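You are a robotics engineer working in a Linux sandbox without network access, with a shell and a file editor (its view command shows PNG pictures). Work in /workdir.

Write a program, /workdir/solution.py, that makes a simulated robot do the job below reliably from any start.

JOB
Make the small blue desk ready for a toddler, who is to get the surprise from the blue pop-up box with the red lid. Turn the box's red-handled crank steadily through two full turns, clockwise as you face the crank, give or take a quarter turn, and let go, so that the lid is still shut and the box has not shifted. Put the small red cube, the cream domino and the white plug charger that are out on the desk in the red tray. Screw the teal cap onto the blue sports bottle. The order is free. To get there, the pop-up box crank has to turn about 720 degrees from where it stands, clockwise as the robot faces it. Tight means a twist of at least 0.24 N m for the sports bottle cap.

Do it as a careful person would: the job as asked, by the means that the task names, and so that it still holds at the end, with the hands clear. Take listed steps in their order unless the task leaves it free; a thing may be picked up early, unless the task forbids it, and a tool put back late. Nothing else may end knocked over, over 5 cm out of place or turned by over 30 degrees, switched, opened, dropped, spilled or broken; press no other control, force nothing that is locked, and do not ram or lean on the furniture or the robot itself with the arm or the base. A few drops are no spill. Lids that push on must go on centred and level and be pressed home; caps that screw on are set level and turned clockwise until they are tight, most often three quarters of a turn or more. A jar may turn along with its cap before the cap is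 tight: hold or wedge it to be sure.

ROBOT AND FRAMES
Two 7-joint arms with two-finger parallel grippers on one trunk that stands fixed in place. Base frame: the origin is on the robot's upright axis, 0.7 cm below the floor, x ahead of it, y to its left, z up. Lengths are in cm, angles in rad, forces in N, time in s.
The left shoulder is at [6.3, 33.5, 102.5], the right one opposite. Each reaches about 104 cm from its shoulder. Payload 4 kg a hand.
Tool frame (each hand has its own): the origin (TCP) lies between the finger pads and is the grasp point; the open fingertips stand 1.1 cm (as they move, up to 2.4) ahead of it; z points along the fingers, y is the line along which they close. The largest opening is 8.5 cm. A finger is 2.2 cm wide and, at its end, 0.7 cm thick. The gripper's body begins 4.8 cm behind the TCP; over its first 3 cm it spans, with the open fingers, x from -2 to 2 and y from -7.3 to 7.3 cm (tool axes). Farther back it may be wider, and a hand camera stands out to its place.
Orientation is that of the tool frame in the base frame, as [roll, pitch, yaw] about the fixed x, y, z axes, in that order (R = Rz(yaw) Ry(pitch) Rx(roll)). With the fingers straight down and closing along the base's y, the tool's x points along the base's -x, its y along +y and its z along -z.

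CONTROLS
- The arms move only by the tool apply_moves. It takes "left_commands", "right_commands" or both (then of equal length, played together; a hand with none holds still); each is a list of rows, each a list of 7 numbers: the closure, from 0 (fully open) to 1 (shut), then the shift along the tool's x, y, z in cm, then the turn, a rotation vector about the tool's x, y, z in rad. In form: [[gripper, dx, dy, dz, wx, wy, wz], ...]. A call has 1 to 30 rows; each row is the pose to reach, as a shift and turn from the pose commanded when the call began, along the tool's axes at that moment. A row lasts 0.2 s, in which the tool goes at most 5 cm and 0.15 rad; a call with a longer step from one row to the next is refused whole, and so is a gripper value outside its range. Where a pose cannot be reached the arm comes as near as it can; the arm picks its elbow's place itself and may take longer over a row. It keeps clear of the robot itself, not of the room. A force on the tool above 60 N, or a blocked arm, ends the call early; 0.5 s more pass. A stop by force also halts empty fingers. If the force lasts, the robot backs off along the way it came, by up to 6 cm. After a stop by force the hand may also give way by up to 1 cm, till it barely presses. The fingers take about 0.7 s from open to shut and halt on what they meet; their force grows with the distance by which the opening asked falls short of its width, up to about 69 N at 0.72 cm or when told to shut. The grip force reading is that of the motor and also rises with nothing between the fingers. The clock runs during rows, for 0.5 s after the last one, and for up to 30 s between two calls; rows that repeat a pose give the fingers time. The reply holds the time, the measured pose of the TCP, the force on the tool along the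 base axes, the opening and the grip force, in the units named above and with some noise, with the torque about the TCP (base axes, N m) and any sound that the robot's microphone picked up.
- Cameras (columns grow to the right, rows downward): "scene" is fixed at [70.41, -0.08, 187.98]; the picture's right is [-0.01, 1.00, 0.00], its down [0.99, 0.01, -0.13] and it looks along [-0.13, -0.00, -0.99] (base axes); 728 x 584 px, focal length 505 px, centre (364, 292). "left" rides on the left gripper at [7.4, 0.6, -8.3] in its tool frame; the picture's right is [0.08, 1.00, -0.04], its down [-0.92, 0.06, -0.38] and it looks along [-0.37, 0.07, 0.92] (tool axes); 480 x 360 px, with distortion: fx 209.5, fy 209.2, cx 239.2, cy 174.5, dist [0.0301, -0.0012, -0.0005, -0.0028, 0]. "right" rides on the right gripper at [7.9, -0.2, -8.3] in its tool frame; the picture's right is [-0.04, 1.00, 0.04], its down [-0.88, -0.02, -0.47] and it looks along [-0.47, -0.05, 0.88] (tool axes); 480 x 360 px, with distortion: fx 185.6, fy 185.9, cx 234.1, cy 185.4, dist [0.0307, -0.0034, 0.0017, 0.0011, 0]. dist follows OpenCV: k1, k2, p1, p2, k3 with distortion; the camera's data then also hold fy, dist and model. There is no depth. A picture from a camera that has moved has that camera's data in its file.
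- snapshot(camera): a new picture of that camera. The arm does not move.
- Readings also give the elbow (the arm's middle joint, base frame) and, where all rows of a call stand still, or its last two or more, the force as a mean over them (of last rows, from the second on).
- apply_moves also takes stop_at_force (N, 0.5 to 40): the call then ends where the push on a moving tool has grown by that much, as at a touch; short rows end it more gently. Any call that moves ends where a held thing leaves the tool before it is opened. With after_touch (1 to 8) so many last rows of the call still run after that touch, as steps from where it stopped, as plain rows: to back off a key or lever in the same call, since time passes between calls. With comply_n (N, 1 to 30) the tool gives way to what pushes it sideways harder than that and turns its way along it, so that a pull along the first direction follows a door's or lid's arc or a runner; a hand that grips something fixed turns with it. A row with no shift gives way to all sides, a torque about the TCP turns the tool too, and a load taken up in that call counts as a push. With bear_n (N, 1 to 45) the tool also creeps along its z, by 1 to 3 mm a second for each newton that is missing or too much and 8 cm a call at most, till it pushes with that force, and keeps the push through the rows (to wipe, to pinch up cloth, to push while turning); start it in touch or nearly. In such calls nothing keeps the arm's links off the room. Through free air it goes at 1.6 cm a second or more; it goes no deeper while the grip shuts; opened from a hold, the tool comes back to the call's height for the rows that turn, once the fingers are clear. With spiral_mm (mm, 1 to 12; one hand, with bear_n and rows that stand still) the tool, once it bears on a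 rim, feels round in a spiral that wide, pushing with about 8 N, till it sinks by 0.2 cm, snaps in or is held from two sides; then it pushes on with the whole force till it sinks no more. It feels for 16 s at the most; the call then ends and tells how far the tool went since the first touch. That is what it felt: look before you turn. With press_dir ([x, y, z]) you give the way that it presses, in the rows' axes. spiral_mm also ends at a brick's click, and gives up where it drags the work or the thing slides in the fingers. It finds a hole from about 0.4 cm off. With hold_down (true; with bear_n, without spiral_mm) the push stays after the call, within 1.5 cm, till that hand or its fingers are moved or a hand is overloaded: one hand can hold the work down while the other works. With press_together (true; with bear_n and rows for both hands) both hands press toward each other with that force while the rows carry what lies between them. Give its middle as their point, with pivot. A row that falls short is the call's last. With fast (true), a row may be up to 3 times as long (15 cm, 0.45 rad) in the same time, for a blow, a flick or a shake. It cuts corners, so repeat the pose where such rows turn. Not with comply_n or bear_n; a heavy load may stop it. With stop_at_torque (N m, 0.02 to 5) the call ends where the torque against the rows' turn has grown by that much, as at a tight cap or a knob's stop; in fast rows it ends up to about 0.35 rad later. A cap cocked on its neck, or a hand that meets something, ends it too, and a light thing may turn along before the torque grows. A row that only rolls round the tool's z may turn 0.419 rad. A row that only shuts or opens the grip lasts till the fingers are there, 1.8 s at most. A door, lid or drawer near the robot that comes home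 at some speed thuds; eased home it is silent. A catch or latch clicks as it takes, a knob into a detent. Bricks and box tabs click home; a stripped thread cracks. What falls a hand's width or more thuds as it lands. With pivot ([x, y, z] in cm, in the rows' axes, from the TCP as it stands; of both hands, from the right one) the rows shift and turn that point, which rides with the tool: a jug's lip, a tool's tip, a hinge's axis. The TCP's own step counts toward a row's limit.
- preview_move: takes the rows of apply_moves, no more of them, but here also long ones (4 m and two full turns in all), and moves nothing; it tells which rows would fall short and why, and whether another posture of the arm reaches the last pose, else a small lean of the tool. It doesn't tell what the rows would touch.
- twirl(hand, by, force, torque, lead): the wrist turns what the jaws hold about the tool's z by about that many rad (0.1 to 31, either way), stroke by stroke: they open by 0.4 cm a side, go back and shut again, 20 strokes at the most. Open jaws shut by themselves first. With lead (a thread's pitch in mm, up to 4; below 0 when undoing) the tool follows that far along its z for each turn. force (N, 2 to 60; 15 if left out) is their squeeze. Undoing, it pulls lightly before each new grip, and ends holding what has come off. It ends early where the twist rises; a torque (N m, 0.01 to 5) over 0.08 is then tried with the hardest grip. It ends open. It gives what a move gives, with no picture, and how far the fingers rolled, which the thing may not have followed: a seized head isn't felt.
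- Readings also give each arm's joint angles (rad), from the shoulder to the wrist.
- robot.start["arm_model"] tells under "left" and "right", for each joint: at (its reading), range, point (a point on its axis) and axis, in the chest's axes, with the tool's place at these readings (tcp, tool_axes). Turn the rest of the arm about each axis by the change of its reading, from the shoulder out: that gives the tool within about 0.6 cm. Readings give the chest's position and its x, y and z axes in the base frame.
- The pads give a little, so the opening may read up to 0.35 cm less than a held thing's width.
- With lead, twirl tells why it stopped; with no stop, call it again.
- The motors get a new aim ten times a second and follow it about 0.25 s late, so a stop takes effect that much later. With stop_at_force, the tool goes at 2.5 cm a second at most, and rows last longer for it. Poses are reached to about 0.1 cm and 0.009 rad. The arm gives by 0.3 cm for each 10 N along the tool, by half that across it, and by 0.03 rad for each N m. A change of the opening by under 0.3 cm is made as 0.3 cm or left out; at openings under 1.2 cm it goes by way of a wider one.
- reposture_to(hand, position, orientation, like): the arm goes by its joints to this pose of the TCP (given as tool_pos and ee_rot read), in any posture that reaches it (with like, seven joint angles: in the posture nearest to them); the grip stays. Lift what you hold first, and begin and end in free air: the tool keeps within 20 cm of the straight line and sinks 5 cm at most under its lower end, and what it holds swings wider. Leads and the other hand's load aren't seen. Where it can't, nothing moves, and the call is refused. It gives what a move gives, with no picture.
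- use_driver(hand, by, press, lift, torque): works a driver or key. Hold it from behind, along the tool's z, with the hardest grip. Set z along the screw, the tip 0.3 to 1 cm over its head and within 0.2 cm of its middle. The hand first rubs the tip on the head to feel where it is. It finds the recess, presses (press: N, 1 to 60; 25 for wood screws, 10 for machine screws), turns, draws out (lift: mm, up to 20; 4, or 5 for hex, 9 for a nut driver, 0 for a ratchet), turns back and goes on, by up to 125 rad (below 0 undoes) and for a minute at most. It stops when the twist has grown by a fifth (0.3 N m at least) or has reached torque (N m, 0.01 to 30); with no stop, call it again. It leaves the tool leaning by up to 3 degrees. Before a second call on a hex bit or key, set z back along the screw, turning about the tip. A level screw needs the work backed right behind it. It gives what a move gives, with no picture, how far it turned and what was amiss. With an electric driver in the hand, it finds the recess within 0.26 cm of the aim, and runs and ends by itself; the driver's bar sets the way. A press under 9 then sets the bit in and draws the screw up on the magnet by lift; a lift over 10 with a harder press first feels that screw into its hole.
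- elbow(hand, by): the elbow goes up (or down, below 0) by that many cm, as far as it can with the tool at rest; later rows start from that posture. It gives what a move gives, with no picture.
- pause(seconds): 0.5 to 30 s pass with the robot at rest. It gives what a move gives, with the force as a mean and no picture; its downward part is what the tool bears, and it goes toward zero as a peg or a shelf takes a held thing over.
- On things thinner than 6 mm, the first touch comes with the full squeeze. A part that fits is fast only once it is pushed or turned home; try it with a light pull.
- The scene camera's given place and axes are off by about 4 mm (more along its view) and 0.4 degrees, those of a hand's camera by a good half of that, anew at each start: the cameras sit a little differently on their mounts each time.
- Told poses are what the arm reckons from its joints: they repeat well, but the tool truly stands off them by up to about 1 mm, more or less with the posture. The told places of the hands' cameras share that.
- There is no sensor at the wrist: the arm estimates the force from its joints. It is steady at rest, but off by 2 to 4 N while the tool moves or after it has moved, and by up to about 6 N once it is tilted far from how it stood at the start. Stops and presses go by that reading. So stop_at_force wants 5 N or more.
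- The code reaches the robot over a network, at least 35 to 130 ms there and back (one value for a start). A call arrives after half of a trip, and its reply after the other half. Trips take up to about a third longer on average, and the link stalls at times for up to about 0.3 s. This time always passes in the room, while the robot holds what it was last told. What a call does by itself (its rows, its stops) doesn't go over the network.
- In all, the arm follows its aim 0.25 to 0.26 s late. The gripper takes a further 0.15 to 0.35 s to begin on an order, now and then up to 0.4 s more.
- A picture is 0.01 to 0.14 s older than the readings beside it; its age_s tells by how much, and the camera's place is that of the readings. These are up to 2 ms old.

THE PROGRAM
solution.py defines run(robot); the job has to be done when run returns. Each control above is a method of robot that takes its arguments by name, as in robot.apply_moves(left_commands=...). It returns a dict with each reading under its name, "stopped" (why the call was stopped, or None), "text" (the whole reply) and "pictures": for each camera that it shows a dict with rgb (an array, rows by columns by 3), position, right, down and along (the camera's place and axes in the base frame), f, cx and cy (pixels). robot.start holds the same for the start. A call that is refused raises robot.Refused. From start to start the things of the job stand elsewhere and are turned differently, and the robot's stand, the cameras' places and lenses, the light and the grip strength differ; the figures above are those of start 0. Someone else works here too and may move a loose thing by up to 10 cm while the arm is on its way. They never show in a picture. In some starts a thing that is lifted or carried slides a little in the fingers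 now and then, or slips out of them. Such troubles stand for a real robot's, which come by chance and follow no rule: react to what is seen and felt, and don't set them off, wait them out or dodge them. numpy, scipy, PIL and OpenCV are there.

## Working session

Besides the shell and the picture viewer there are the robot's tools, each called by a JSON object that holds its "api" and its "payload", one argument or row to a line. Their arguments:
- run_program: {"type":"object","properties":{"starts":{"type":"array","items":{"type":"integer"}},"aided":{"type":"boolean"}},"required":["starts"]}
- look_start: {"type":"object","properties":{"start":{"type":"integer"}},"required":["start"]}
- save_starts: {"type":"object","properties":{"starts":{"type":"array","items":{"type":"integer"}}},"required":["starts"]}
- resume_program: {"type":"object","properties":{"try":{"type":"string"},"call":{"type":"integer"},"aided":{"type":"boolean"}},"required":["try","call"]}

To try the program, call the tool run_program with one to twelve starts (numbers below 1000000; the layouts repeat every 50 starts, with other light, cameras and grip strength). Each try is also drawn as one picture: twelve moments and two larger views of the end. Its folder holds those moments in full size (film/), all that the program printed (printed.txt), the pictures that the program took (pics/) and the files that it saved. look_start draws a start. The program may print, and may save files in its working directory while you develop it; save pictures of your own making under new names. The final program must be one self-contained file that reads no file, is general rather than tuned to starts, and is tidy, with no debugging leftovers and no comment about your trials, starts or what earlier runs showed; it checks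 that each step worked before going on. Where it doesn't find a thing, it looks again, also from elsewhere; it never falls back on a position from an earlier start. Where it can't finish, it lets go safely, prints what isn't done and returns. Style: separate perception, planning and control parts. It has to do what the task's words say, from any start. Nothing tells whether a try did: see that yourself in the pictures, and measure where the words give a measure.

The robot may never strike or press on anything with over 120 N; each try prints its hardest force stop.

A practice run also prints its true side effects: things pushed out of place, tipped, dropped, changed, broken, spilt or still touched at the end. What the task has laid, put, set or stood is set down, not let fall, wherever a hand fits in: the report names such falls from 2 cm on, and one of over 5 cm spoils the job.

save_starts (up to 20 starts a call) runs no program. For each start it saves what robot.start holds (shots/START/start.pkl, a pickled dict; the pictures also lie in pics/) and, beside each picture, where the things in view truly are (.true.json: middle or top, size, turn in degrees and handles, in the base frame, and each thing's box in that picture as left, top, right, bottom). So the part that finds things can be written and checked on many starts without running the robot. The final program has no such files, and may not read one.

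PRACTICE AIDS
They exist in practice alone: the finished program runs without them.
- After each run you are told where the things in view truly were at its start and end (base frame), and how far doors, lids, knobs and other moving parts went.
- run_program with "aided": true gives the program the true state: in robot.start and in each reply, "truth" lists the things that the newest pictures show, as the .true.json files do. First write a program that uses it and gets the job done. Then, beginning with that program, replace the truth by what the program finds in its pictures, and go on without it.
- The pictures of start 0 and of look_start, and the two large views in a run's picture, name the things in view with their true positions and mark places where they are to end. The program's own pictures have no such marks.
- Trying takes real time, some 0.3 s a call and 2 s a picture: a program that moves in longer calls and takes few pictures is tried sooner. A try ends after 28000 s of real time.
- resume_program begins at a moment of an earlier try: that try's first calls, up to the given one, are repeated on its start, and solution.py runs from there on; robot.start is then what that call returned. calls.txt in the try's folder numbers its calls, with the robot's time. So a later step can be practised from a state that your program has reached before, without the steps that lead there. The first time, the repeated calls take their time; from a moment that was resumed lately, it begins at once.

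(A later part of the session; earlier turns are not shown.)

View /workdir/v/a.png

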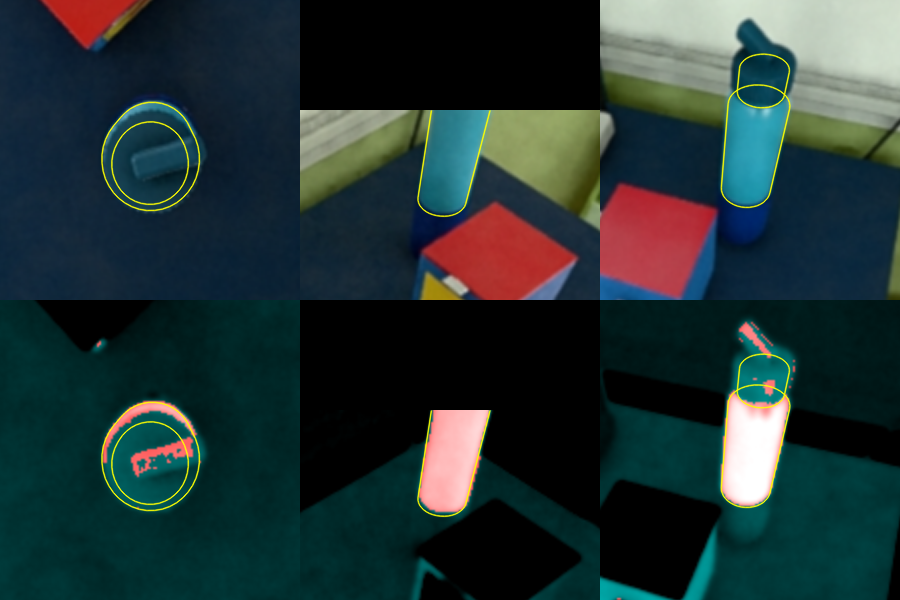

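```bash
cd /workdir && wc -l src/* && cat src/a_geometry.py
```

```text
   424 src/a_geometry.py
   629 src/b_perception.py
   663 src/c_planning.py
   165 src/d_control.py
   625 src/e_job.py
  2506 total
"""Make the small blue desk ready for a toddler.

The cube, the domino and the charger go into the tray, the cap is screwed onto
the bottle, and the crank of the pop-up box is turned twice.

The file has five parts: geometry, perception, planning, control and the job.
Lengths are in cm and angles in rad, in the robot's base frame.
"""
from contextlib import contextmanager, suppress
from dataclasses import dataclass, field, replace
from functools import cached_property, lru_cache
from itertools import islice, product
from typing import NamedTuple, Optional

import cv2
import numpy as np
from scipy import ndimage
from scipy.spatial.distance import cdist
from scipy.spatial.transform import Rotation

# =============================================================================
# Geometry: poses, solids and the things on the desk
# =============================================================================

DEG = np.pi / 180
UP = np.array([0.0, 0.0, 1.0])


def heading(angle):
    return np.array([np.cos(angle), np.sin(angle), 0.0])


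def bearing(vector):
    return float(np.arctan2(vector[1], vector[0]))


def wrap(angle):
    return (angle + np.pi) % (2 * np.pi) - np.pi


def turn_about(axis, angle):
    return Rotation.from_rotvec(np.asarray(axis, float) * angle).as_matrix()


def yaw_matrix(angle):
    c, s = np.cos(angle), np.sin(angle)
    return np.array([[c, -s, 0.0], [s, c, 0.0], [0.0, 0.0, 1.0]])


def apart(a, b):
    """Distance between two points as seen from above."""
    return float(np.hypot(a[0] - b[0], a[1] - b[1]))


def at_height(point, z):
    return np.array([point[0], point[1], z], float)


def circle(centre, radius, first=(1, 0, 0), second=(0, 1, 0), count=40):
    angles = np.linspace(0, 2 * np.pi, count, endpoint=False)[:, None]
    return centre + radius * (np.cos(angles) * first + np.sin(angles) * second)


class Pose(NamedTuple):
    """The place of a TCP and the tool's axes as columns."""
    p: np.ndarray
    axes: np.ndarray

    def shifted(self, by):
        return Pose(self.p + by, self.axes)

    def raised(self, by):
        return self.shifted(UP * by)

    def swung(self, centre, angle):
        """This pose, turned about the upright line through centre."""
        turn = yaw_matrix(angle)
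        return Pose(centre + turn @ (self.p - centre), turn @ self.axes)

    def to_base(self, points):
        return points @ self.axes.T + self.p

    def to_tool(self, points):
        return (points - self.p) @ self.axes

    def turn_to(self, other):
        return Rotation.from_matrix(self.axes.T @ other.axes).as_rotvec()

    @property
    def azimuth(self):
        return wrap(bearing(self.axes[:, 1]) + np.pi / 2)


def hand_axes(azimuth, tilt, lean=0.0):
    """Fingers tilted from straight down toward azimuth, the camera on that side."""
    return (yaw_matrix(azimuth) @ turn_about((1, 0, 0), lean)
            @ turn_about((0, 1, 0), -tilt) @ np.diag([1.0, -1.0, -1.0]))


def interpolate(poses, step, turn):
    """The way along poses in bounded steps, without its first pose."""
    way = []
    for a, b in zip(poses, poses[1:]):
        shift, spin = b.p - a.p, a.turn_to(b)
        count = int(np.ceil(max(np.linalg.norm(shift) / step, np.linalg.norm(spin) / turn, 1)))
        shares = np.arange(1, count + 1)[:, None] / count
        turns = Rotation.from_rotvec(shares * spin).as_matrix()
        way += [Pose(a.p + share * shift, a.axes @ t) for share, t in zip(shares, turns)]
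    return way


class Balls(NamedTuple):
    """A body as a set of spheres."""
    centres: np.ndarray
    radii: np.ndarray

    def distance(self, points):
        return (cdist(points, self.centres) - self.radii).min(axis=1)

    def joined(self, other):
        return Balls(np.vstack([self.centres, other.centres]), np.r_[self.radii, other.radii])


BOX_CORNERS = np.array(list(product((-0.5, 0.5), (-0.5, 0.5), (0.0, 1.0))))


@dataclass(eq=False)
class Solid:
    """An upright block or cylinder; foot is the middle of its underside."""
    foot: np.ndarray
    size: tuple
    yaw: float = 0.0
    is_round: bool = False

    @property
    def top(self):
        return self.foot + UP * self.size[2]

    @property
    def middle(self):
        return self.foot + UP * self.size[2] / 2

    def to_base(self, points):
        return np.asarray(points, float) @ yaw_matrix(self.yaw).T + self.foot

    def to_own(self, points):
        return (points - self.foot) @ yaw_matrix(self.yaw)

    def corners(self):
        if self.is_round:
            return np.vstack([circle(end, self.size[0] / 2) for end in (self.foot, self.top)])
        return self.to_base(BOX_CORNERS * self.size)

    def rounded_corners(self, radius):
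        """The corners of a block whose edges are rounded."""
        bulges = np.array([way / np.linalg.norm(way) for way in product((0, 1), repeat=3) if any(way)])
        signs = np.array(list(product((-1, 1), repeat=3)))[:, None]
        own = signs * (np.array(self.size) / 2 + radius * (bulges - 1))
        return self.to_base(own.reshape(-1, 3) + UP * self.size[2] / 2)

    def grown(self, by):
        return Solid(self.foot - UP * by, tuple(np.add(self.size, 2 * by)), self.yaw, self.is_round)

    def flat_distance(self, points):
        """Signed distance to the outline as seen from above."""
        own = self.to_own(points)[..., :2]
        if self.is_round:
            return np.linalg.norm(own, axis=-1) - self.size[0] / 2
        out = np.abs(own) - np.array(self.size[:2]) / 2
        return np.linalg.norm(np.maximum(out, 0), axis=-1) + np.minimum(out.max(axis=-1), 0)

    def distance(self, points):
        side = self.flat_distance(points)
        high = np.abs(points[..., 2] - self.middle[2]) - self.size[2] / 2
        outside = np.hypot(np.maximum(side, 0), np.maximum(high, 0))
        return outside + np.minimum(np.maximum(side, high), 0)

    def hides(self, points, eye):
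        """Which of the points lie behind this solid as seen from eye."""
        block = replace(self, yaw=bearing(eye - self.foot)) if self.is_round else self
        start = block.to_own(points) - UP * self.size[2] / 2
        way = block.to_own(eye) - UP * self.size[2] / 2 - start + 1e-9
        a, b = ((side * np.array(self.size) - start) / way for side in (-0.5, 0.5))
        enter, leave = np.minimum(a, b).max(axis=-1), np.maximum(a, b).min(axis=-1)
        return np.maximum(enter, 0) < np.minimum(leave, 1)

    def skin(self):
        """Points spread over the surface."""
        if self.is_round:
            return self.corners()[::2]
        steps = np.linspace(-0.5, 0.5, 5)
        return self.to_base(np.array(list(product(steps, steps, (0.0, 1.0)))) * self.size)


@dataclass(eq=False)
class Item:
    """A small thing for the tray; a plug's pins stand out along its body's x."""
    name: str
    body: Solid
    pins: float = 0.0

    @property
    def whole(self):
        length, width, height = self.body.size
        return Solid(self.body.to_base((self.pins / 2, 0, 0)),
                     (length + self.pins, width, height), self.body.yaw)

    def aligned_with(self, other):
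        """The same item, with its yaw counted as near to the other's as its shape allows."""
        folds = 1 if self.pins else 4 if self.name == "cube" else 2
        between = self.body.yaw - other.body.yaw
        return self.turned(wrap(folds * between) / folds - between)

    def turned(self, angle):
        return replace(self, body=replace(self.body, yaw=self.body.yaw + angle))

    def lying_as(self, whole):
        return replace(self, body=Solid(whole.to_base((-self.pins / 2, 0, 0)), self.body.size, whole.yaw))


@dataclass(eq=False)
class Tray:
    outer: Solid
    WALL = 0.45
    FLOOR = 0.4

    @property
    def inner(self):
        length, width, height = self.outer.size
        return Solid(self.outer.foot + UP * self.FLOOR,
                     (length - 2 * self.WALL, width - 2 * self.WALL, height - self.FLOOR),
                     self.outer.yaw)

    def solids(self):
        length, width, height = self.outer.size
        walls = []
        for side in (-0.5, 0.5):
            walls += [((side * (length - self.WALL), 0, 0), (self.WALL, width, height)),
                      ((0, side * (width - self.WALL), 0), (length, self.WALL, height))]
        return [Solid(self.outer.to_base(at), size, self.outer.yaw) for at, size in walls]

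    def holds(self, item):
        return self.inner.flat_distance(item.body.foot) < -0.5


@dataclass(eq=False)
class PopUpBox:
    """A cubic toy whose x runs along the crank's shaft, away from the crank.

    Its parts are given as shares of its edge. The crank's angle counts
    clockwise from upright, as one faces the crank.
    """
    lid_top: np.ndarray
    edge: float
    yaw: float
    crank: float = 0.0
    HEIGHT, LID_WIDTH, LID_THICKNESS = 1.04, 1.03, 0.03
    SHAFT_HEIGHT, THROW = 0.54, 0.27
    HANDLE_OUT, HANDLE_LENGTH, HANDLE_RADIUS = 0.25, 0.23, 0.06

    @property
    def body(self):
        width, height = self.LID_WIDTH * self.edge, self.HEIGHT * self.edge
        return Solid(self.lid_top - UP * height, (width, width, height), self.yaw)

    def part(self, foot, size):
        return Solid(self.body.to_base(np.multiply(foot, self.edge)),
                     tuple(np.multiply(size, self.edge)), self.yaw)

    @property
    def lid(self):
        return self.part((0, 0, self.HEIGHT - self.LID_THICKNESS),
                         (self.LID_WIDTH, self.LID_WIDTH, self.LID_THICKNESS))

    @property
    def latch(self):
        return self.part((0, 0.57, 0.99), (0.23, 0.14, 0.06))

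    @property
    def hub(self):
        """The middle of the circle on which the handle's middle runs."""
        return self.part((-0.5 - self.HANDLE_OUT, 0, self.SHAFT_HEIGHT), (0, 0, 0)).foot

    @property
    def handle(self):
        return self.hub + turn_about(heading(self.yaw), self.crank) @ UP * self.THROW * self.edge

    def handle_corners(self):
        half = heading(self.yaw) * self.HANDLE_LENGTH * self.edge / 2
        return np.vstack([circle(self.handle + end, self.HANDLE_RADIUS * self.edge,
                                 heading(self.yaw + np.pi / 2), UP, 20) for end in (half, -half)])

    def solids(self):
        size = tuple(np.multiply((0.38, 0.13, 0.13), self.edge))
        foot = self.handle + (heading(self.yaw) * 0.07 - UP * 0.065) * self.edge
        return [self.body, self.latch, Solid(foot, size, self.yaw)]


@dataclass(eq=False)
class Bottle:
    """An upright bottle; its parts are given as shares of its height."""
    mouth: np.ndarray
    height: float
    NECK_WIDTH, BODY_WIDTH, BOOT_WIDTH = 0.208, 0.28, 0.31
    BOOT_TOP, BODY_TOP, NECK_FOOT = 0.32, 0.84, 0.9

    @property
    def foot(self):
        return self.mouth - UP * self.height

    def part(self, width, low, high):
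        return Solid(self.foot + UP * low * self.height,
                     tuple(np.multiply((width, width, high - low), self.height)), is_round=True)

    @property
    def neck(self):
        return self.part(self.NECK_WIDTH, self.NECK_FOOT, 1.0)

    @property
    def body(self):
        return self.part(self.BODY_WIDTH, self.BOOT_TOP, self.BODY_TOP)

    def solids(self):
        return [self.part(self.BOOT_WIDTH, 0.0, self.BOOT_TOP),
                self.part(self.BODY_WIDTH, self.BOOT_TOP, self.NECK_FOOT), self.neck]

    def standing_at(self, place):
        return Bottle(at_height(place, self.mouth[2]), self.height)


@dataclass(eq=False)
class Cap:
    """A round cap whose spout points along its x; parts as shares of its width."""
    foot: np.ndarray
    width: float
    yaw: float
    WALL_HEIGHT, FULL_HEIGHT, SPOUT_REACH, SPOUT_WIDTH = 0.42, 0.815, 0.59, 0.25
    SEAT_DEPTH = 0.245
    WIDTH_PER_BOTTLE = 0.2555

    @property
    def wall(self):
        return Solid(self.foot, tuple(np.multiply((1, 1, self.WALL_HEIGHT), self.width)),
                     self.yaw, True)

    @property
    def spout(self):
        length = self.SPOUT_REACH + 0.2
        foot = np.multiply((self.SPOUT_REACH - length / 2, 0, self.WALL_HEIGHT), self.width)
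        size = np.multiply((length, self.SPOUT_WIDTH, self.FULL_HEIGHT - self.WALL_HEIGHT), self.width)
        return Solid(self.wall.to_base(foot), tuple(size), self.yaw)

    def spout_corners(self):
        """The spout is a bar that slants up from the middle of the cap."""
        side_view = ((-0.17, 0.56), (-0.12, 0.43), (0.05, 0.43), (self.SPOUT_REACH, 0.63), (0.52, self.FULL_HEIGHT))
        own = [(x, y * self.SPOUT_WIDTH, z) for x, z in side_view for y in (-0.5, 0.5)]
        return self.wall.to_base(np.multiply(own, self.width))

    def solids(self):
        """The room that the cap takes whichever way its spout points."""
        size = np.multiply((2 * self.SPOUT_REACH, 2 * self.SPOUT_REACH, self.FULL_HEIGHT), self.width)
        return [Solid(self.foot, tuple(size), is_round=True)]

    @classmethod
    def fitting(cls, bottle):
        return cls(bottle.mouth, cls.WIDTH_PER_BOTTLE * bottle.height, 0.0).seated_on(bottle)

    def seated_on(self, bottle):
        return replace(self, foot=bottle.mouth - UP * self.SEAT_DEPTH * self.width)


@dataclass(eq=False)
class World:
    """What is known of the desk; a thing that wasn't found is None or left out."""
    desk: Solid
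    box: PopUpBox
    tray: Optional[Tray] = None
    bottle: Optional[Bottle] = None
    cap: Optional[Cap] = None
    items: dict = field(default_factory=dict)
    clutter: list = field(default_factory=list)

    @property
    def level(self):
        return self.desk.top[2]

    @property
    def is_capped(self):
        return self.cap is not None and self.cap.foot[2] > self.level + 10

    def raise_level(self, by):
        """Correct the desk's height, and with it that of the small things on it."""
        self.desk = replace(self.desk, size=tuple(self.desk.size + UP * by))
        for solid in [item.body for item in self.items.values()] + [self.tray.outer]:
            solid.foot = solid.foot + UP * by
        if self.bottle is not None:
            self.bottle.height -= by

    def stand_bottle(self, bottle):
        self.bottle = bottle
        if self.is_capped:
            self.cap = self.cap.seated_on(bottle)

    def outline(self):
        """Points round the edge of the desk's top."""
        return Solid(self.desk.top, (*self.desk.size[:2], 0), self.desk.yaw).skin()

    def room(self):
        """The wall behind the desk and the screen that hangs out from it."""
        depth, width, height = self.desk.size
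        wall = self.desk.to_base((depth / 2 + 12, 0, 0))
        screen = self.desk.to_base((0.42 * depth + 10, 0, height + 0.93 * depth))
        return [Solid(foot, (20, 3 * width, 200), self.desk.yaw) for foot in (wall, screen)]

    def obstacles(self, *but):
        """Everything on and over the desk except the things named; the box gets a wider berth."""
        solids = self.room() + self.clutter
        for name in ("box", "tray", "bottle", "cap"):
            thing = getattr(self, name)
            if thing is not None and name not in but:
                solids += [each.grown(0.6 * (name == "box")) for each in thing.solids()]
        return solids + [item.whole for name, item in self.items.items() if name not in but]
```

```bash
cd /workdir && sed -n 1,420p src/b_perception.py
```

```text
# =============================================================================
# Perception: finding the things in the pictures
# =============================================================================

CELL = 0.25
ITEM_NAMES = ("domino", "charger", "cube")
# Sizes of the small things as shares of the pop-up box's edge: first guesses for the fits.
ITEM_SHAPES = {"charger": (0.33, 0.27, 0.18), "domino": (0.36, 0.18, 0.06), "cube": (0.227, 0.227, 0.227)}
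ITEM_COLOURS = {"charger": "white", "domino": "white", "cube": "red"}
PIN_LENGTH = 0.14
DESK_SHAPE = (0.665, 1.053, 1.0)


class View:
    """A picture with its camera; robot_parts are the Balls that may block its sight."""

    def __init__(self, picture, robot_parts=None):
        self.eye = np.asarray(picture["position"], float)
        self.axes = np.array([picture["right"], picture["down"], picture["along"]], float)
        self.focal = np.array([picture["f"], picture.get("fy", picture["f"])])
        self.centre = np.array([picture["cx"], picture["cy"]]) - 0.5
        self.lens = np.asarray(picture.get("dist", np.zeros(5)), float)
        self.on_hand = "dist" in picture
        self.rgb = cv2.GaussianBlur(np.asarray(picture["rgb"], np.float32), (0, 0), 0.7)
        self.desk_outline = None
        self.clear = np.ones(self.rgb.shape[:2], np.uint8)
        self._masks, self._shades = {}, {}
        if robot_parts is not None:
            self._blank_out(robot_parts)

    def _blank_out(self, balls):
        for centre, radius in zip(*balls):
            ray = centre - self.eye
            if ray @ self.axes[2] > radius + 1:
                first = np.cross(ray, self.axes[0])
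                second = np.cross(ray, first)
                rim = circle(centre, radius + 0.15, first / np.linalg.norm(first),
                             second / np.linalg.norm(second), 10)
                self.paint(self.clear, rim, 0)

    def project(self, points):
        local = (points - self.eye) @ self.axes.T
        depth = np.maximum(local[..., 2], 0.5)
        x, y = local[..., 0] / depth, local[..., 1] / depth
        k1, k2, p1, p2, k3 = self.lens
        r2 = np.minimum(x * x + y * y, 3.0)
        radial = 1 + r2 * (k1 + r2 * (k2 + r2 * k3))
        u, v = np.clip(x, -2, 2), np.clip(y, -2, 2)
        bent = np.stack([x * radial + 2 * p1 * u * v + p2 * (r2 + 2 * u * u),
                         y * radial + 2 * p2 * u * v + p1 * (r2 + 2 * v * v)], axis=-1)
        return bent * self.focal + self.centre

    def on_level(self, pixel, z):
        """The point at height z that a pixel near the picture's middle shows."""
        ray = np.append((pixel - self.centre) / self.focal, 1) @ self.axes
        return self.eye + ray * (z - self.eye[2]) / ray[2]

    def paint(self, image, points, value=1):
        """Fill the outline of a convex body."""
        hull = cv2.convexHull(np.round(self.project(points) * 8).astype(np.int32))
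        return cv2.fillConvexPoly(image, hull, value, shift=3)

    def silhouette(self, points):
        return self.paint(np.zeros_like(self.clear), points).astype(bool)

    @staticmethod
    def sample(image, pixels):
        """Values between pixels; zero outside the picture."""
        return ndimage.map_coordinates(image, [pixels[..., 1], pixels[..., 0]], np.float32, order=1)

    def sees(self, points, hiders=()):
        seen = self.sample(self.clear, self.project(points)) > 0.99
        for solid in hiders:
            seen &= ~solid.hides(points, self.eye)
        return seen

    def doubt(self, point):
        """By how many pixels the camera's mounting may shift the picture of a point."""
        place, angle = (0.04, 0.2 * DEG) if self.on_hand else (0.35, 0.35 * DEG)
        return self.focal[0] * np.hypot(place / np.linalg.norm(point - self.eye), angle)

    @cached_property
    def _desk_pixels(self):
        region = self.silhouette(self.desk_outline) & (self.clear > 0)
        return self.rgb[region] if region.sum() > 200 else self.rgb.reshape(-1, 3)

    def shade(self, colour):
        """A picture that is high on things of that colour and drops at their outline."""
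        if colour not in self._shades:
            r, g, b = cv2.split(self.rgb)
            if colour == "red":
                shade = (r - g) / (r + g + b + 15)
            elif colour == "white":
                shade = np.sqrt(np.minimum(r, g) / 160)
            elif colour == "cyan":
                shade = (np.minimum(g, b + 15) - r) / 90
            else:
                pixels = self._desk_pixels
                bluish = pixels[pixels[:, 2] >= np.minimum(pixels[:, 0] + 10, pixels[:, 2].max())]
                desk = np.median(bluish, axis=0)
                hue = (desk[1] - desk[0]) / max(desk[2] - desk[0], 1)
                shade = 4 * (np.minimum(g, b + 10) - r - hue * np.abs(b - r)) / (b + 15)
                shade = cv2.GaussianBlur(shade, (0, 0), 0.8)
            self._shades[colour] = shade
        return self._shades[colour]

    def mask(self, colour):
        """Where the picture has that colour, from 0 to 1."""
        if colour not in self._masks:
            r, g, b = cv2.split(self.rgb)
            if colour == "red":
                mask = r > 1.7 * np.maximum(g, b) + 10
            elif colour == "blue":
                mask = (b > 1.25 * r + 8) & (b > g) & (g > r + 3) & (g > 0.3 * b)
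            elif colour == "cyan":
                mask = (np.minimum(g, b) > 1.25 * r + 25) & (g > 0.66 * b) & (g > 70)
            elif colour == "white":
                dark, bright = np.percentile(self._desk_pixels.min(axis=1), (50, 99.8))
                least = self.rgb.min(axis=2)
                mask = (least > dark + max(0.45 * (bright - dark), 40)) & (least > 0.55 * self.rgb.max(axis=2))
            else:
                mask = np.clip(self.shade("teal"), 0, 1) * (b > 1.25 * r)
            self._masks[colour] = mask.astype(np.float32)
        return self._masks[colour]


def camera_offset(view, pose):
    """How far a hand's camera sits from its told place, in tool axes.

    It is read off the light sides of the two finger pads while the hand is wide open.
    """
    (inner, outer), root = (4.31, 4.85), -2.66
    edges = []
    for side in (-1, 1):
        edges += [(side * inner, z, side, 0) for z in np.linspace(root + 0.3, 0.5, 10)]
        edges += [(side * outer, z, -side, 0) for z in np.linspace(root + 0.3, -0.8, 10)]
        edges += [(side * y, root, 0, 1) for y in np.linspace(inner + 0.1, outer - 0.1, 10)]
    points = np.array([(1.1, y, z) for y, z, _, _ in edges])
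    inward = 0.08 * np.array([(0, y, z) for _, _, y, z in edges])
    best = np.zeros(3)
    for step, count in ((0.1, 8), (0.02, 5)):
        offsets = best + step * np.array(list(product(range(-count, count + 1), repeat=3)))
        light, dark = (view.sample(view.shade("white"), view.project(pose.to_base(each - offsets[:, None])))
                       for each in (points + inward, points - inward))
        best = offsets[(light - dark).sum(axis=1).argmax()]
    return best


# --- Tools: patches of colour on a level, and outline fitting -----------------

def level_grid(area, z, cell=CELL):
    """Points at height z that cover a solid's outline."""
    u, v = (np.arange(-side / 2, side / 2, cell) for side in area.size[:2])
    own = np.stack(np.meshgrid(u, v, [z - area.foot[2]], indexing="ij"), axis=-1)[:, :, 0]
    return area.to_base(own)


def coloured(views, colour, points, hiders=()):
    """Which points have that colour in every view that sees them, and how many views do."""
    agreed, count = np.ones(points.shape[:-1], bool), np.zeros(points.shape[:-1], int)
    for view in views:
        seen = view.sees(points, hiders)
        agreed &= ~seen | (view.sample(view.mask(colour), view.project(points)) > 0.3)
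        count += seen
    return agreed & (count > 0), count


def patches(mask, grid, least_area):
    """Connected patches of a mask over a level grid as (area, flat Solid), largest first."""
    cell = np.linalg.norm(grid[0, 1] - grid[0, 0])
    mask = ndimage.binary_fill_holes(ndimage.binary_closing(mask, iterations=2))
    labels, count = ndimage.label(ndimage.binary_opening(mask))
    found = []
    for label in range(1, count + 1):
        points = grid[labels == label]
        if len(points) * cell ** 2 >= least_area:
            centre, sides, angle = cv2.minAreaRect(points[:, :2].astype(np.float32))
            yaw = angle * DEG + (np.pi / 2 if sides[0] < sides[1] else 0)
            found.append((len(points) * cell ** 2,
                          Solid(at_height(centre, points[0, 2]), (max(sides), min(sides), 0), yaw)))
    return sorted(found, key=lambda each: -each[0])


class Edges(NamedTuple):
    """Places on a model's outline, each between two of its points, and the edge found there."""
    first: np.ndarray
    second: np.ndarray
    share: np.ndarray
    normal: np.ndarray
    found: np.ndarray
    strength: np.ndarray

    def misfit(self, pixels):
        at = pixels[self.first] + self.share * (pixels[self.second] - pixels[self.first])
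        return ((at - self.found) * self.normal).sum(axis=1)


def find_edges(view, shade, points, pixels, reach, hiders, others):
    """Search across the outline of a convex body for where the shade drops."""
    hull = cv2.convexHull(pixels.astype(np.float32), returnPoints=False).ravel()
    sides = pixels[np.roll(hull, -1)] - pixels[hull]
    lengths = np.linalg.norm(sides, axis=1) + 1e-9
    ends = np.cumsum(lengths)
    along = np.arange(0.5, ends[-1], max(1.5, ends[-1] / 240))
    side = np.searchsorted(ends, along)
    first, second = hull[side], np.roll(hull, -1)[side]
    share = (1 - (ends[side] - along) / lengths[side])[:, None]
    normal = sides[side][:, ::-1] * (1, -1) / lengths[side][:, None]
    at = pixels[first] + share * sides[side]
    usable = view.sees(points[first] + share * (points[second] - points[first]), hiders)
    for other in others:
        usable &= np.array([cv2.pointPolygonTest(other, tuple(p), True) < -1.5 for p in at.tolist()], bool)
    steps = np.arange(-reach - 2.5, reach + 2.6, 0.25)
    lines = at[:, None] + steps[:, None] * normal[:, None]
    drop = -ndimage.gaussian_filter1d(view.sample(shade, lines), 2.5, axis=1, order=1, mode="nearest") * 4
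    drop *= ndimage.minimum_filter1d(view.sample(view.clear, lines), 17, axis=1) > 0.99
    peaks = (drop == ndimage.maximum_filter1d(drop, 5, axis=1)) & (np.abs(steps) <= reach)
    best = np.argmax(drop * peaks * (1 - 0.5 * (steps / reach) ** 2), axis=1)
    rows = np.arange(len(best))
    edges = Edges(first, second, share, normal, lines[rows, best], (drop * peaks)[rows, best])
    return Edges(*(each[usable] for each in edges))


def fit_outline(views, colour, model, guess, spread, reach, hiders=()):
    """Fit a model of convex parts to the outlines that the views show.

    model maps the parameters to one array of points for each part; spread tells
    how far each may lie from its guess; reach is the first search width in cm.
    Each view may shift as far as its mounting is in doubt. Returns the
    parameters, the share of the visible outline that lies on an edge, and the shifts.
    """
    guess, count = np.asarray(guess, float), len(guess)
    middle = model(guess)[0].mean(axis=0)
    scale = np.r_[spread, np.repeat([view.doubt(middle) for view in views], 2)]
    unknown, support = np.zeros(len(scale)), 0.0

    def outlines(values):
        parts = model(guess + (values * scale)[:count])
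        shifts = (values * scale)[count:].reshape(-1, 2)
        return [(view, points, view.project(points) + shift)
                for view, shift in zip(views, shifts) for points in parts]

    for shrink in (1, 1, 0.5, 0.25, 0, 0):
        shown, edges, slack = outlines(unknown), [], []
        for view, points, pixels in shown:
            width = max(2.5, shrink * reach * view.focal[0] / np.linalg.norm(middle - view.eye))
            others = [cv2.convexHull(each.astype(np.float32)) for owner, _, each in shown
                      if owner is view and each is not pixels]
            edges.append(find_edges(view, view.shade(colour), points, pixels, width, hiders, others))
            slack.append(np.full(len(edges[-1].first), 0.3 * width))
        strength, slack = np.concatenate([each.strength for each in edges]), np.concatenate(slack)
        if (strength > 0.03).sum() < 8:
            return guess, 0.0, np.zeros((len(views), 2))

        def misfit(values):
            return np.concatenate([each.misfit(pixels) for each, (_, _, pixels) in zip(edges, outlines(values))])

        error = misfit(unknown)
        slope = np.stack([(misfit(unknown + 0.01 * unit) - error) / 0.01 for unit in np.eye(len(scale))], axis=1)
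        step = np.zeros(len(scale))
        for _ in range(5):
            weight = 0.5 * np.clip(strength / 0.1 - 0.2, 0, 1) / (1 + ((error + slope @ step) / slack) ** 2)
            step = -np.linalg.solve(slope.T * weight @ slope + np.eye(len(scale)), slope.T * weight @ error + unknown)
        unknown = unknown + step
        support = np.mean((np.abs(error + slope @ step) < 1.5) & (strength > 0.04))
    return guess + (unknown * scale)[:count], float(support), (unknown * scale)[count:].reshape(-1, 2)


# --- The pop-up box and the desk ---------------------------------------------

def rough_desk_middle(scene):
    """About where the desk stands, from the blue in the scene picture."""
    blue = ndimage.binary_opening(scene.mask("blue") > 0, iterations=3)
    if not blue.any():
        return scene.on_level(scene.centre, 72.0)
    return scene.on_level(np.argwhere(blue).mean(axis=0)[::-1], 72.0)


def fit_box(views, box, spread, reach):
    """The box with its lid and handle fitted to the views, the fit's support and the views' shifts."""
    def make(v):
        return PopUpBox(v[:3], *v[3:])

    values, support, shifts = fit_outline(
        views, "red", lambda v: [make(v).lid.corners(), make(v).handle_corners()],
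        [*box.lid_top, box.edge, box.yaw, box.crank], spread, reach)
    return make(values), support, shifts


def find_crank(views, box):
    """The crank's angle, or None if its handle isn't to be seen."""
    angles, scores = np.arange(-180, 180, 4) * DEG, []
    for angle in angles:
        turned = replace(box, crank=angle)
        points = np.vstack([turned.handle + (turned.handle_corners() - turned.handle) * k for k in (0.4, 0.9)])
        scores.append(np.mean([view.sees(points, [box.body.grown(0.3)])
                               * (view.sample(view.mask("red"), view.project(points)) - 0.4)
                               * np.clip(view.sample(view.shade("red"), view.project(points)), 0.25, 0.5)
                               for view in views]))
    return angles[np.argmax(scores)] if max(scores) > 0.03 else None


def wide_red_patches(views):
    """The widest red patches on which the views agree, each at the height where it is widest."""
    area = Solid(np.array([65.0, rough_desk_middle(views[0])[1], 0.0]), (70, 100, 0))
    grid = np.array([level_grid(area, z, 0.6) for z in np.arange(68.0, 104.0, 0.75)])
    red, count = coloured(views, "red", grid)
    room = np.array([ndimage.distance_transform_edt(ndimage.binary_fill_holes(level), 0.6)
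                     for level in red & (count > 1)])
    room = ndimage.uniform_filter(room, 3)
    while room.max() > 2:
        middle = grid[np.unravel_index(room.argmax(), room.shape)]
        near = level_grid(Solid(middle, (22, 22, 0)), middle[2])
        yield patches(coloured(views, "red", near)[0], near, 1)[0][1]
        room[np.linalg.norm((grid - middle)[..., :2], axis=-1) < 10] = 0


def find_box(views):
    """The box, known by its square red lid and its handle; it also brings the views into line."""
    fits = []
    for lid in islice(wide_red_patches(views), 3):
        box = PopUpBox(lid.foot, max(lid.size[1] / PopUpBox.LID_WIDTH, 11.5), wrap(4 * lid.yaw) / 4)
        box = fit_box(views, box, (1, 1, 1.5, 0.7, 0.1, 0.01), 1.5)[0]
        box.crank = find_crank(views, box)
        if box.crank is not None:
            fits.append(fit_box(views, box, (1, 1, 1.5, 0.7, 0.1, 0.2), 0.6))
    box, support, shifts = max(fits, key=lambda each: each[1], default=(None, 0, ()))
    if support < 0.55:
        return None
    for view, shift in zip(views, shifts):
        view.centre = view.centre + shift
    return box


def find_desk(views, box):
    """The blue top on which the box stands: where a top of the desk's proportions covers most blue."""
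    level, cell = box.body.foot[2], 0.5
    size = np.multiply(DESK_SHAPE, level)
    best = (-1.0,)
    for yaw in box.yaw + np.arange(-12, 13, 2) * DEG:
        grid = level_grid(Solid(box.body.foot, (*2 * size[:2], 0), yaw), level, cell)
        votes = [view.sample(view.mask("blue"), view.project(grid)) for view in views]
        blue = (np.sum(votes, axis=0) / np.maximum(np.sum([view.sees(grid) for view in views], axis=0), 2)) ** 2
        cover = ndimage.uniform_filter(blue, (size[:2] / cell).astype(int), mode="constant")
        if cover.max() > best[0]:
            best = (cover.max(), grid[cover > 0.995 * cover.max()].mean(axis=0), yaw)
    return Solid(at_height(best[1], 0), tuple(size), best[2])


# --- The bottle and its cap --------------------------------------------------

def fit_bottle(views, bottle, spread, reach, hiders=()):
    """The bottle fitted to the views, or None; spread is for its foot and its height."""
    def make(v):
        return Bottle(v[:3] + UP * v[3], v[3])

    def model(v):
        neck, body = make(v).neck, make(v).body
        return [neck.corners(), np.vstack([body.corners(), circle(neck.foot, 0.53 * neck.size[0])])]

    values, support, _ = fit_outline(views, "cyan", model, [*bottle.foot, bottle.height], spread, reach, hiders)
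    return make(values) if support > 0.45 else None


def find_bottle(views, world, height=None):
    """The bottle where it stands on the desk, or None; its height may be known already."""
    edge, hiders = world.box.edge, [world.box.body.grown(0.5)]
    grid = level_grid(world.desk, world.level, 0.5)
    cyan = np.ones(grid.shape[:2], bool)
    for share in (0.85, 1.1, 1.35):
        agreed, count = coloured(views, "cyan", grid + UP * share * edge, hiders)
        cyan &= agreed & (count > 1)
    height, doubt = (1.9 * edge, 1.5) if height is None else (height, 0.001)
    for _, patch in patches(cyan, grid, 5)[:2]:
        bottle = fit_bottle(views, Bottle(patch.foot + UP * height, height), (2, 2, 0.001, doubt), 1.8, hiders)
        if bottle is not None:
            return bottle
    return None


def fit_neck(views, bottle, hiders):
    """The bottle with its mouth measured in close views, or None."""
    def neck(v):
        return Bottle(v[:3], v[3]).neck

    def model(v):
        shoulder_ring = circle(neck(v).foot, 0.54 * neck(v).size[0])
        return [neck(v).corners(), np.vstack([Bottle(v[:3], v[3]).body.corners(), shoulder_ring])]

    values, support, _ = fit_outline(views, "cyan", model, [*bottle.mouth, bottle.height],
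                                     (0.6, 0.6, 0.6, 0.3), 1.0, hiders)
    return Bottle(values[:3], values[2] - bottle.foot[2]) if support > 0.45 else None


def is_mouth_bare(views, bottle):
    """Whether the top of the neck is about as light as the bottle's body; the cap is much darker."""
    rings = [circle(middle, 0.3 * bottle.neck.size[0]) for middle in (bottle.mouth - UP * 0.8, bottle.body.middle)]
    shares = []
    for view in views:
        if view.on_hand and view.sees(np.vstack(rings)).mean() > 0.9:
            top, body = (view.sample(view.rgb[..., 1], view.project(ring)) for ring in rings)
            shares.append(np.median(top) / (np.percentile(body, 75) + 1))
    if not shares:
        return np.median(views[0].sample(views[0].rgb[..., 1], views[0].project(rings[0]))) > 100
    return np.mean(shares) > 0.62


def fit_cap(views, cap, spread, reach, hiders=()):
    """The cap fitted to the views, or None; spread is for its foot, width and yaw."""
    def make(v):
        return Cap(v[:3], *v[3:])

    values, support, _ = fit_outline(views, "teal", lambda v: [make(v).wall.corners(), make(v).spout_corners()],
                                     [*cap.foot, cap.width, cap.yaw], spread, reach, hiders)
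    return make(values) if support > 0.4 else None


def spout_direction(views, cap):
    """The yaw at which the spout's outline lies best on edges in the pictures."""
    yaws = np.arange(0, 360, 5) * DEG
```

```bash
cd /workdir && sed -n 420,640p src/b_perception.py
```

```text
    yaws = np.arange(0, 360, 5) * DEG
    scores = np.zeros(len(yaws))
    for view in views:
        green = np.log(view.rgb[..., 1] + 10)
        slopes = [ndimage.gaussian_filter(green, 0.8, order=order) for order in ((0, 1), (1, 0))]
        for index, yaw in enumerate(yaws):
            hull = cv2.convexHull(view.project(replace(cap, yaw=yaw).spout_corners()).astype(np.float32))[:, 0]
            for a, b in zip(hull, np.roll(hull, -1, axis=0)):
                normal = (b - a)[::-1] * (1, -1)
                lines = (np.linspace(a, b, 12)
                         + np.arange(-1.5, 1.6, 0.75)[:, None, None] * normal / (np.linalg.norm(normal) + 1e-6))
                across = sum(view.sample(slope, lines) * part for slope, part in zip(slopes, normal))
                scores[index] += np.abs((across * view.sample(view.clear, lines)).mean(axis=1)).max()
    return yaws[scores.argmax()]


def tall_things(world):
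    things = [world.box, world.bottle, world.cap if world.is_capped else None]
    return [solid.grown(0.4) for thing in things if thing is not None for solid in thing.solids()]


def find_cap(views, world, area):
    """The cap where it stands within an area of the desk, or None; it is the greenest wide patch."""
    width = Cap.WIDTH_PER_BOTTLE * world.bottle.height if world.bottle else 0.5 * world.box.edge
    grid, hiders = level_grid(area, world.level + 0.3 * width), tall_things(world)
    teal = np.min([np.where(view.sees(grid, hiders), view.sample(view.mask("teal"), view.project(grid)), np.inf)
                   for view in views], axis=0)
    teal[np.isinf(teal) | (world.desk.flat_distance(grid) > 2)] = 0
    teal = ndimage.grey_opening(ndimage.grey_closing(teal, 5), int(0.4 * width / CELL))
    for size, patch in patches(teal > max(0.55 * teal.max(), 0.08), grid, 0.25 * width ** 2):
        if size < 2 * width ** 2:
            cap = Cap(at_height(patch.foot, world.level), width, 0.0)
            for reach in (1.0, 0.4):
                cap = cap and fit_cap(views, replace(cap, yaw=spout_direction(views, cap)),
                                      (1, 1, 0.1, 0.1, 0.05), reach, hiders)
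            if cap is not None:
                return cap
    return None


# --- The tray and the small things -------------------------------------------

def fit_tray(views, world, outer, reach, size_spread):
    def make(v):
        return Solid(at_height(v, world.level), tuple(v[3:]), v[2])

    def model(v):
        rim = make(v)
        rounded = [circle((u * (v[3] / 2 - 1.2), w * (v[4] / 2 - 1.2), z), radius, count=12)
                   for u, w in product((-1, 1), (-1, 1))
                   for z, radius in ((0.3, 0.8), (v[5] - 0.2, 1.2))]
        return [rim.to_base(np.vstack(rounded))]

    values, support, _ = fit_outline(views, "red", model, [*outer.foot[:2], outer.yaw, *outer.size],
                                     (1.5, 1.5, 0.15, 2 * size_spread, size_spread, 0.1), reach, tall_things(world))
    return Tray(make(values)) if support > 0.55 else None


def find_tray(views, world):
    grid = level_grid(world.desk.grown(7), world.level + 1.5)
    red = coloured(views, "red", grid, tall_things(world))[0]
    for _, patch in patches(red, grid, 50)[:1]:
        length = 1.35 * world.box.edge
        return fit_tray(views, world, replace(patch, size=(length, 0.555 * length, 0.14 * length)), 1.5, 0.5)
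    return None


def overlap(views, colour, body, hiders):
    """How well the picture of a block covers just the pixels of that colour around it."""
    both = either = 0
    for view in views:
        if view.sees(body.skin(), hiders).mean() > 0.6:
            mask = view.mask(colour) > 0
            inside, near = (view.silhouette(each.corners()) & (view.clear > 0) for each in (body, body.grown(0.8)))
            both += (mask & inside).sum()
            either += ((mask & near) | inside).sum()
    return both / max(either, 1)


def fit_block(views, colour, body, hiders, size_spread):
    """The block fitted to the views and how good the fit is, from 0 to 1."""
    def make(v):
        return Solid(at_height(v, body.foot[2]), tuple(np.multiply(body.size, v[3])), v[2])

    values, support, _ = fit_outline(views, colour, lambda v: [make(v).rounded_corners(0.15 * min(body.size))],
                                     [*body.foot[:2], body.yaw, 1.0], (1, 1, 0.4, size_spread), 0.7, hiders)
    return make(values), support * overlap(views, colour, make(values), hiders)


def pin_evidence(views, body, pins):
    """How much brighter the desk is where a plug's two pins would be than between and beside them."""
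    length, width, height = body.size
    evidence = []
    for view in views:
        own = [[(length / 2 + out * pins, across * width, height / 2) for out in (0.5, 0.65, 0.8)]
               for across in np.linspace(-0.6, 0.6, 25)]
        line = view.sample(view.shade("white"), view.project(body.to_base(own))).mean(axis=1)
        evidence.append(min(line[3:12].max(), line[13:22].max()) - max(line[9:16].min(), min(line[0], line[-1])))
    return max(evidence)


def fit_item(views, world, name, patch):
    """A small thing of that name fitted to a patch, on whichever face it lies, with a score."""
    length, width, height = np.multiply(ITEM_SHAPES[name], world.box.edge)
    faces = [((length, width, height), 1.0)]
    if name != "cube":
        faces += [((length, height, width), 0.9), ((width, height, length), 0.85)]
    colour, hiders, fits = ITEM_COLOURS[name], tall_things(world), []
    for size, likelihood in faces:
        for turn in np.arange(0, 90 if name == "cube" else 180, 30) * DEG:
            body, score = fit_block(views, colour, Solid(patch.foot, size, patch.yaw + turn), hiders, 0.03)
            if name == "charger" and size[0] == length:
                pins = PIN_LENGTH * world.box.edge
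                for each in (body, replace(body, yaw=body.yaw + np.pi)):
                    bonus = np.clip(pin_evidence(views, each, pins), 0, 0.3)
                    fits.append((likelihood * score * (1 + bonus), Item(name, each, pins)))
            else:
                fits.append((likelihood * score, Item(name, body)))
        if max(score for score, _ in fits) > 0.75:
            break
    return max(fits, key=lambda each: each[0])


def find_items(views, world, area, names):
    """The named small things within an area of the desk, by their colours."""
    fits = []
    for colour in {ITEM_COLOURS[name] for name in names}:
        grid = level_grid(area, world.level + (1.4 if colour == "red" else 0.7))
        mask = coloured(views, colour, grid, tall_things(world) + [each.grown(0.3) for each in world.clutter[:1]])[0]
        mask &= world.desk.flat_distance(grid) < 1.5
        if colour == "red" and world.tray is not None:
            mask &= coloured(views, colour, grid, tall_things(world) + [world.tray.outer.grown(0.35)])[0]
        for size, patch in patches(mask, grid, 2.0)[:8]:
            if size > 60 or world.desk.flat_distance(patch.foot) > 0:
                continue
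            in_tray = world.tray is not None and world.tray.inner.flat_distance(patch.foot) < 0
            patch.foot[2] = world.level + Tray.FLOOR * in_tray
            fits += [fit_item(views, world, name, patch) for name in names if ITEM_COLOURS[name] == colour]
    items = {}
    for score, item in sorted(fits, key=lambda each: -each[0]):
        is_taken = any(apart(item.body.foot, each.body.foot) < 1.8 for each in items.values())
        if score > 0.3 and item.name not in items and not is_taken:
            items[item.name] = item
    return items


def find_cube_in_tray(views, world):
    """Red on red, the cube shows as a light square with shade all round it."""
    edge, inner = ITEM_SHAPES["cube"][0] * world.box.edge, world.tray.inner
    tops = level_grid(inner.grown(-0.45 * edge), inner.foot[2] + edge).reshape(-1, 1, 1, 3)
    best = (0.05, None)
    for yaw in np.arange(0, 90, 10) * DEG:
        outwards = np.array([heading(yaw + quarter * np.pi / 2) for quarter in range(4)])[:, None]
        rims = tops + edge * (outwards / 2 + np.linspace(-0.35, 0.35, 5)[:, None] * np.roll(outwards, 1, axis=0))
        contrast = weight = 0.0
        for view in views:
            inside, outside = (view.sample(view.rgb[..., 0], view.project(rims + by * outwards)) + 10
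                               for by in (-0.35, 0.35))
            seen = view.sees(rims, tall_things(world)) * view.focal[0] / np.linalg.norm(view.eye - inner.foot)
            is_red = view.sample(view.mask("red"), view.project(rims - 0.35 * outwards))
            contrast = contrast + (seen * (np.clip(np.log(inside / outside), -0.3, 0.3) + is_red - 1)).sum(axis=2)
            weight = weight + seen.sum(axis=2)
        scores = (contrast / (weight + 1)).min(axis=1)
        if scores.max() > best[0]:
            best = (scores.max(), Item("cube", Solid(tops[scores.argmax(), 0, 0] - UP * edge, (edge,) * 3, yaw)))
    return best[1]


def follow_item(views, world, item):
    """The item measured anew where it is expected, or None if it isn't there."""
    body, score = fit_block(views, ITEM_COLOURS[item.name], item.body, tall_things(world), 0.03)
    return replace(item, body=body) if score > 0.3 else None


def find_router(views, world):
    """The large white thing on the desk and the room that its aerials take at its back."""
    grid = level_grid(world.desk, world.level + 2.5, 0.5)
    for _, patch in patches(coloured(views, "white", grid, tall_things(world))[0], grid, 70)[:1]:
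        body = Solid(at_height(patch.foot, world.level), (*patch.size[:2], 0.33 * world.box.edge), patch.yaw)
        own = world.desk.to_own(body.corners())
        back = world.desk.to_base((own[:, 0].max() + 1, own[:, 1].mean(), world.level))
        return [body, Solid(back, (4, np.ptp(own[:, 1]), 1.45 * world.box.edge), world.desk.yaw)]
    return []


def survey(views, known=None):
    """All things on the desk from views all round, the scene's first; None without the box.

    The desk and the bottle's height are taken over from what is known.
    """
    box = find_box(views)
    if box is None:
        return None
    world = World(known.desk if known else find_desk(views, box), box)
    for view in views:
        view.desk_outline = world.outline()
    world.bottle = find_bottle(views, world, known.bottle.height if known and known.bottle else None)
    if world.bottle is None or is_mouth_bare(views, world.bottle):
        world.cap = find_cap(views, world, world.desk.grown(1))
    else:
        cap = Cap.fitting(world.bottle)
        world.cap = replace(cap, yaw=spout_direction(views, cap))
    world.clutter = find_router(views, world)
    world.tray = find_tray(views, world)
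    world.items = find_items(views, world, world.desk.grown(2), ITEM_NAMES)
    if "cube" not in world.items and world.tray is not None:
        cube = find_cube_in_tray(views, world)
        if cube is not None:
            world.items["cube"] = cube
    return world
```

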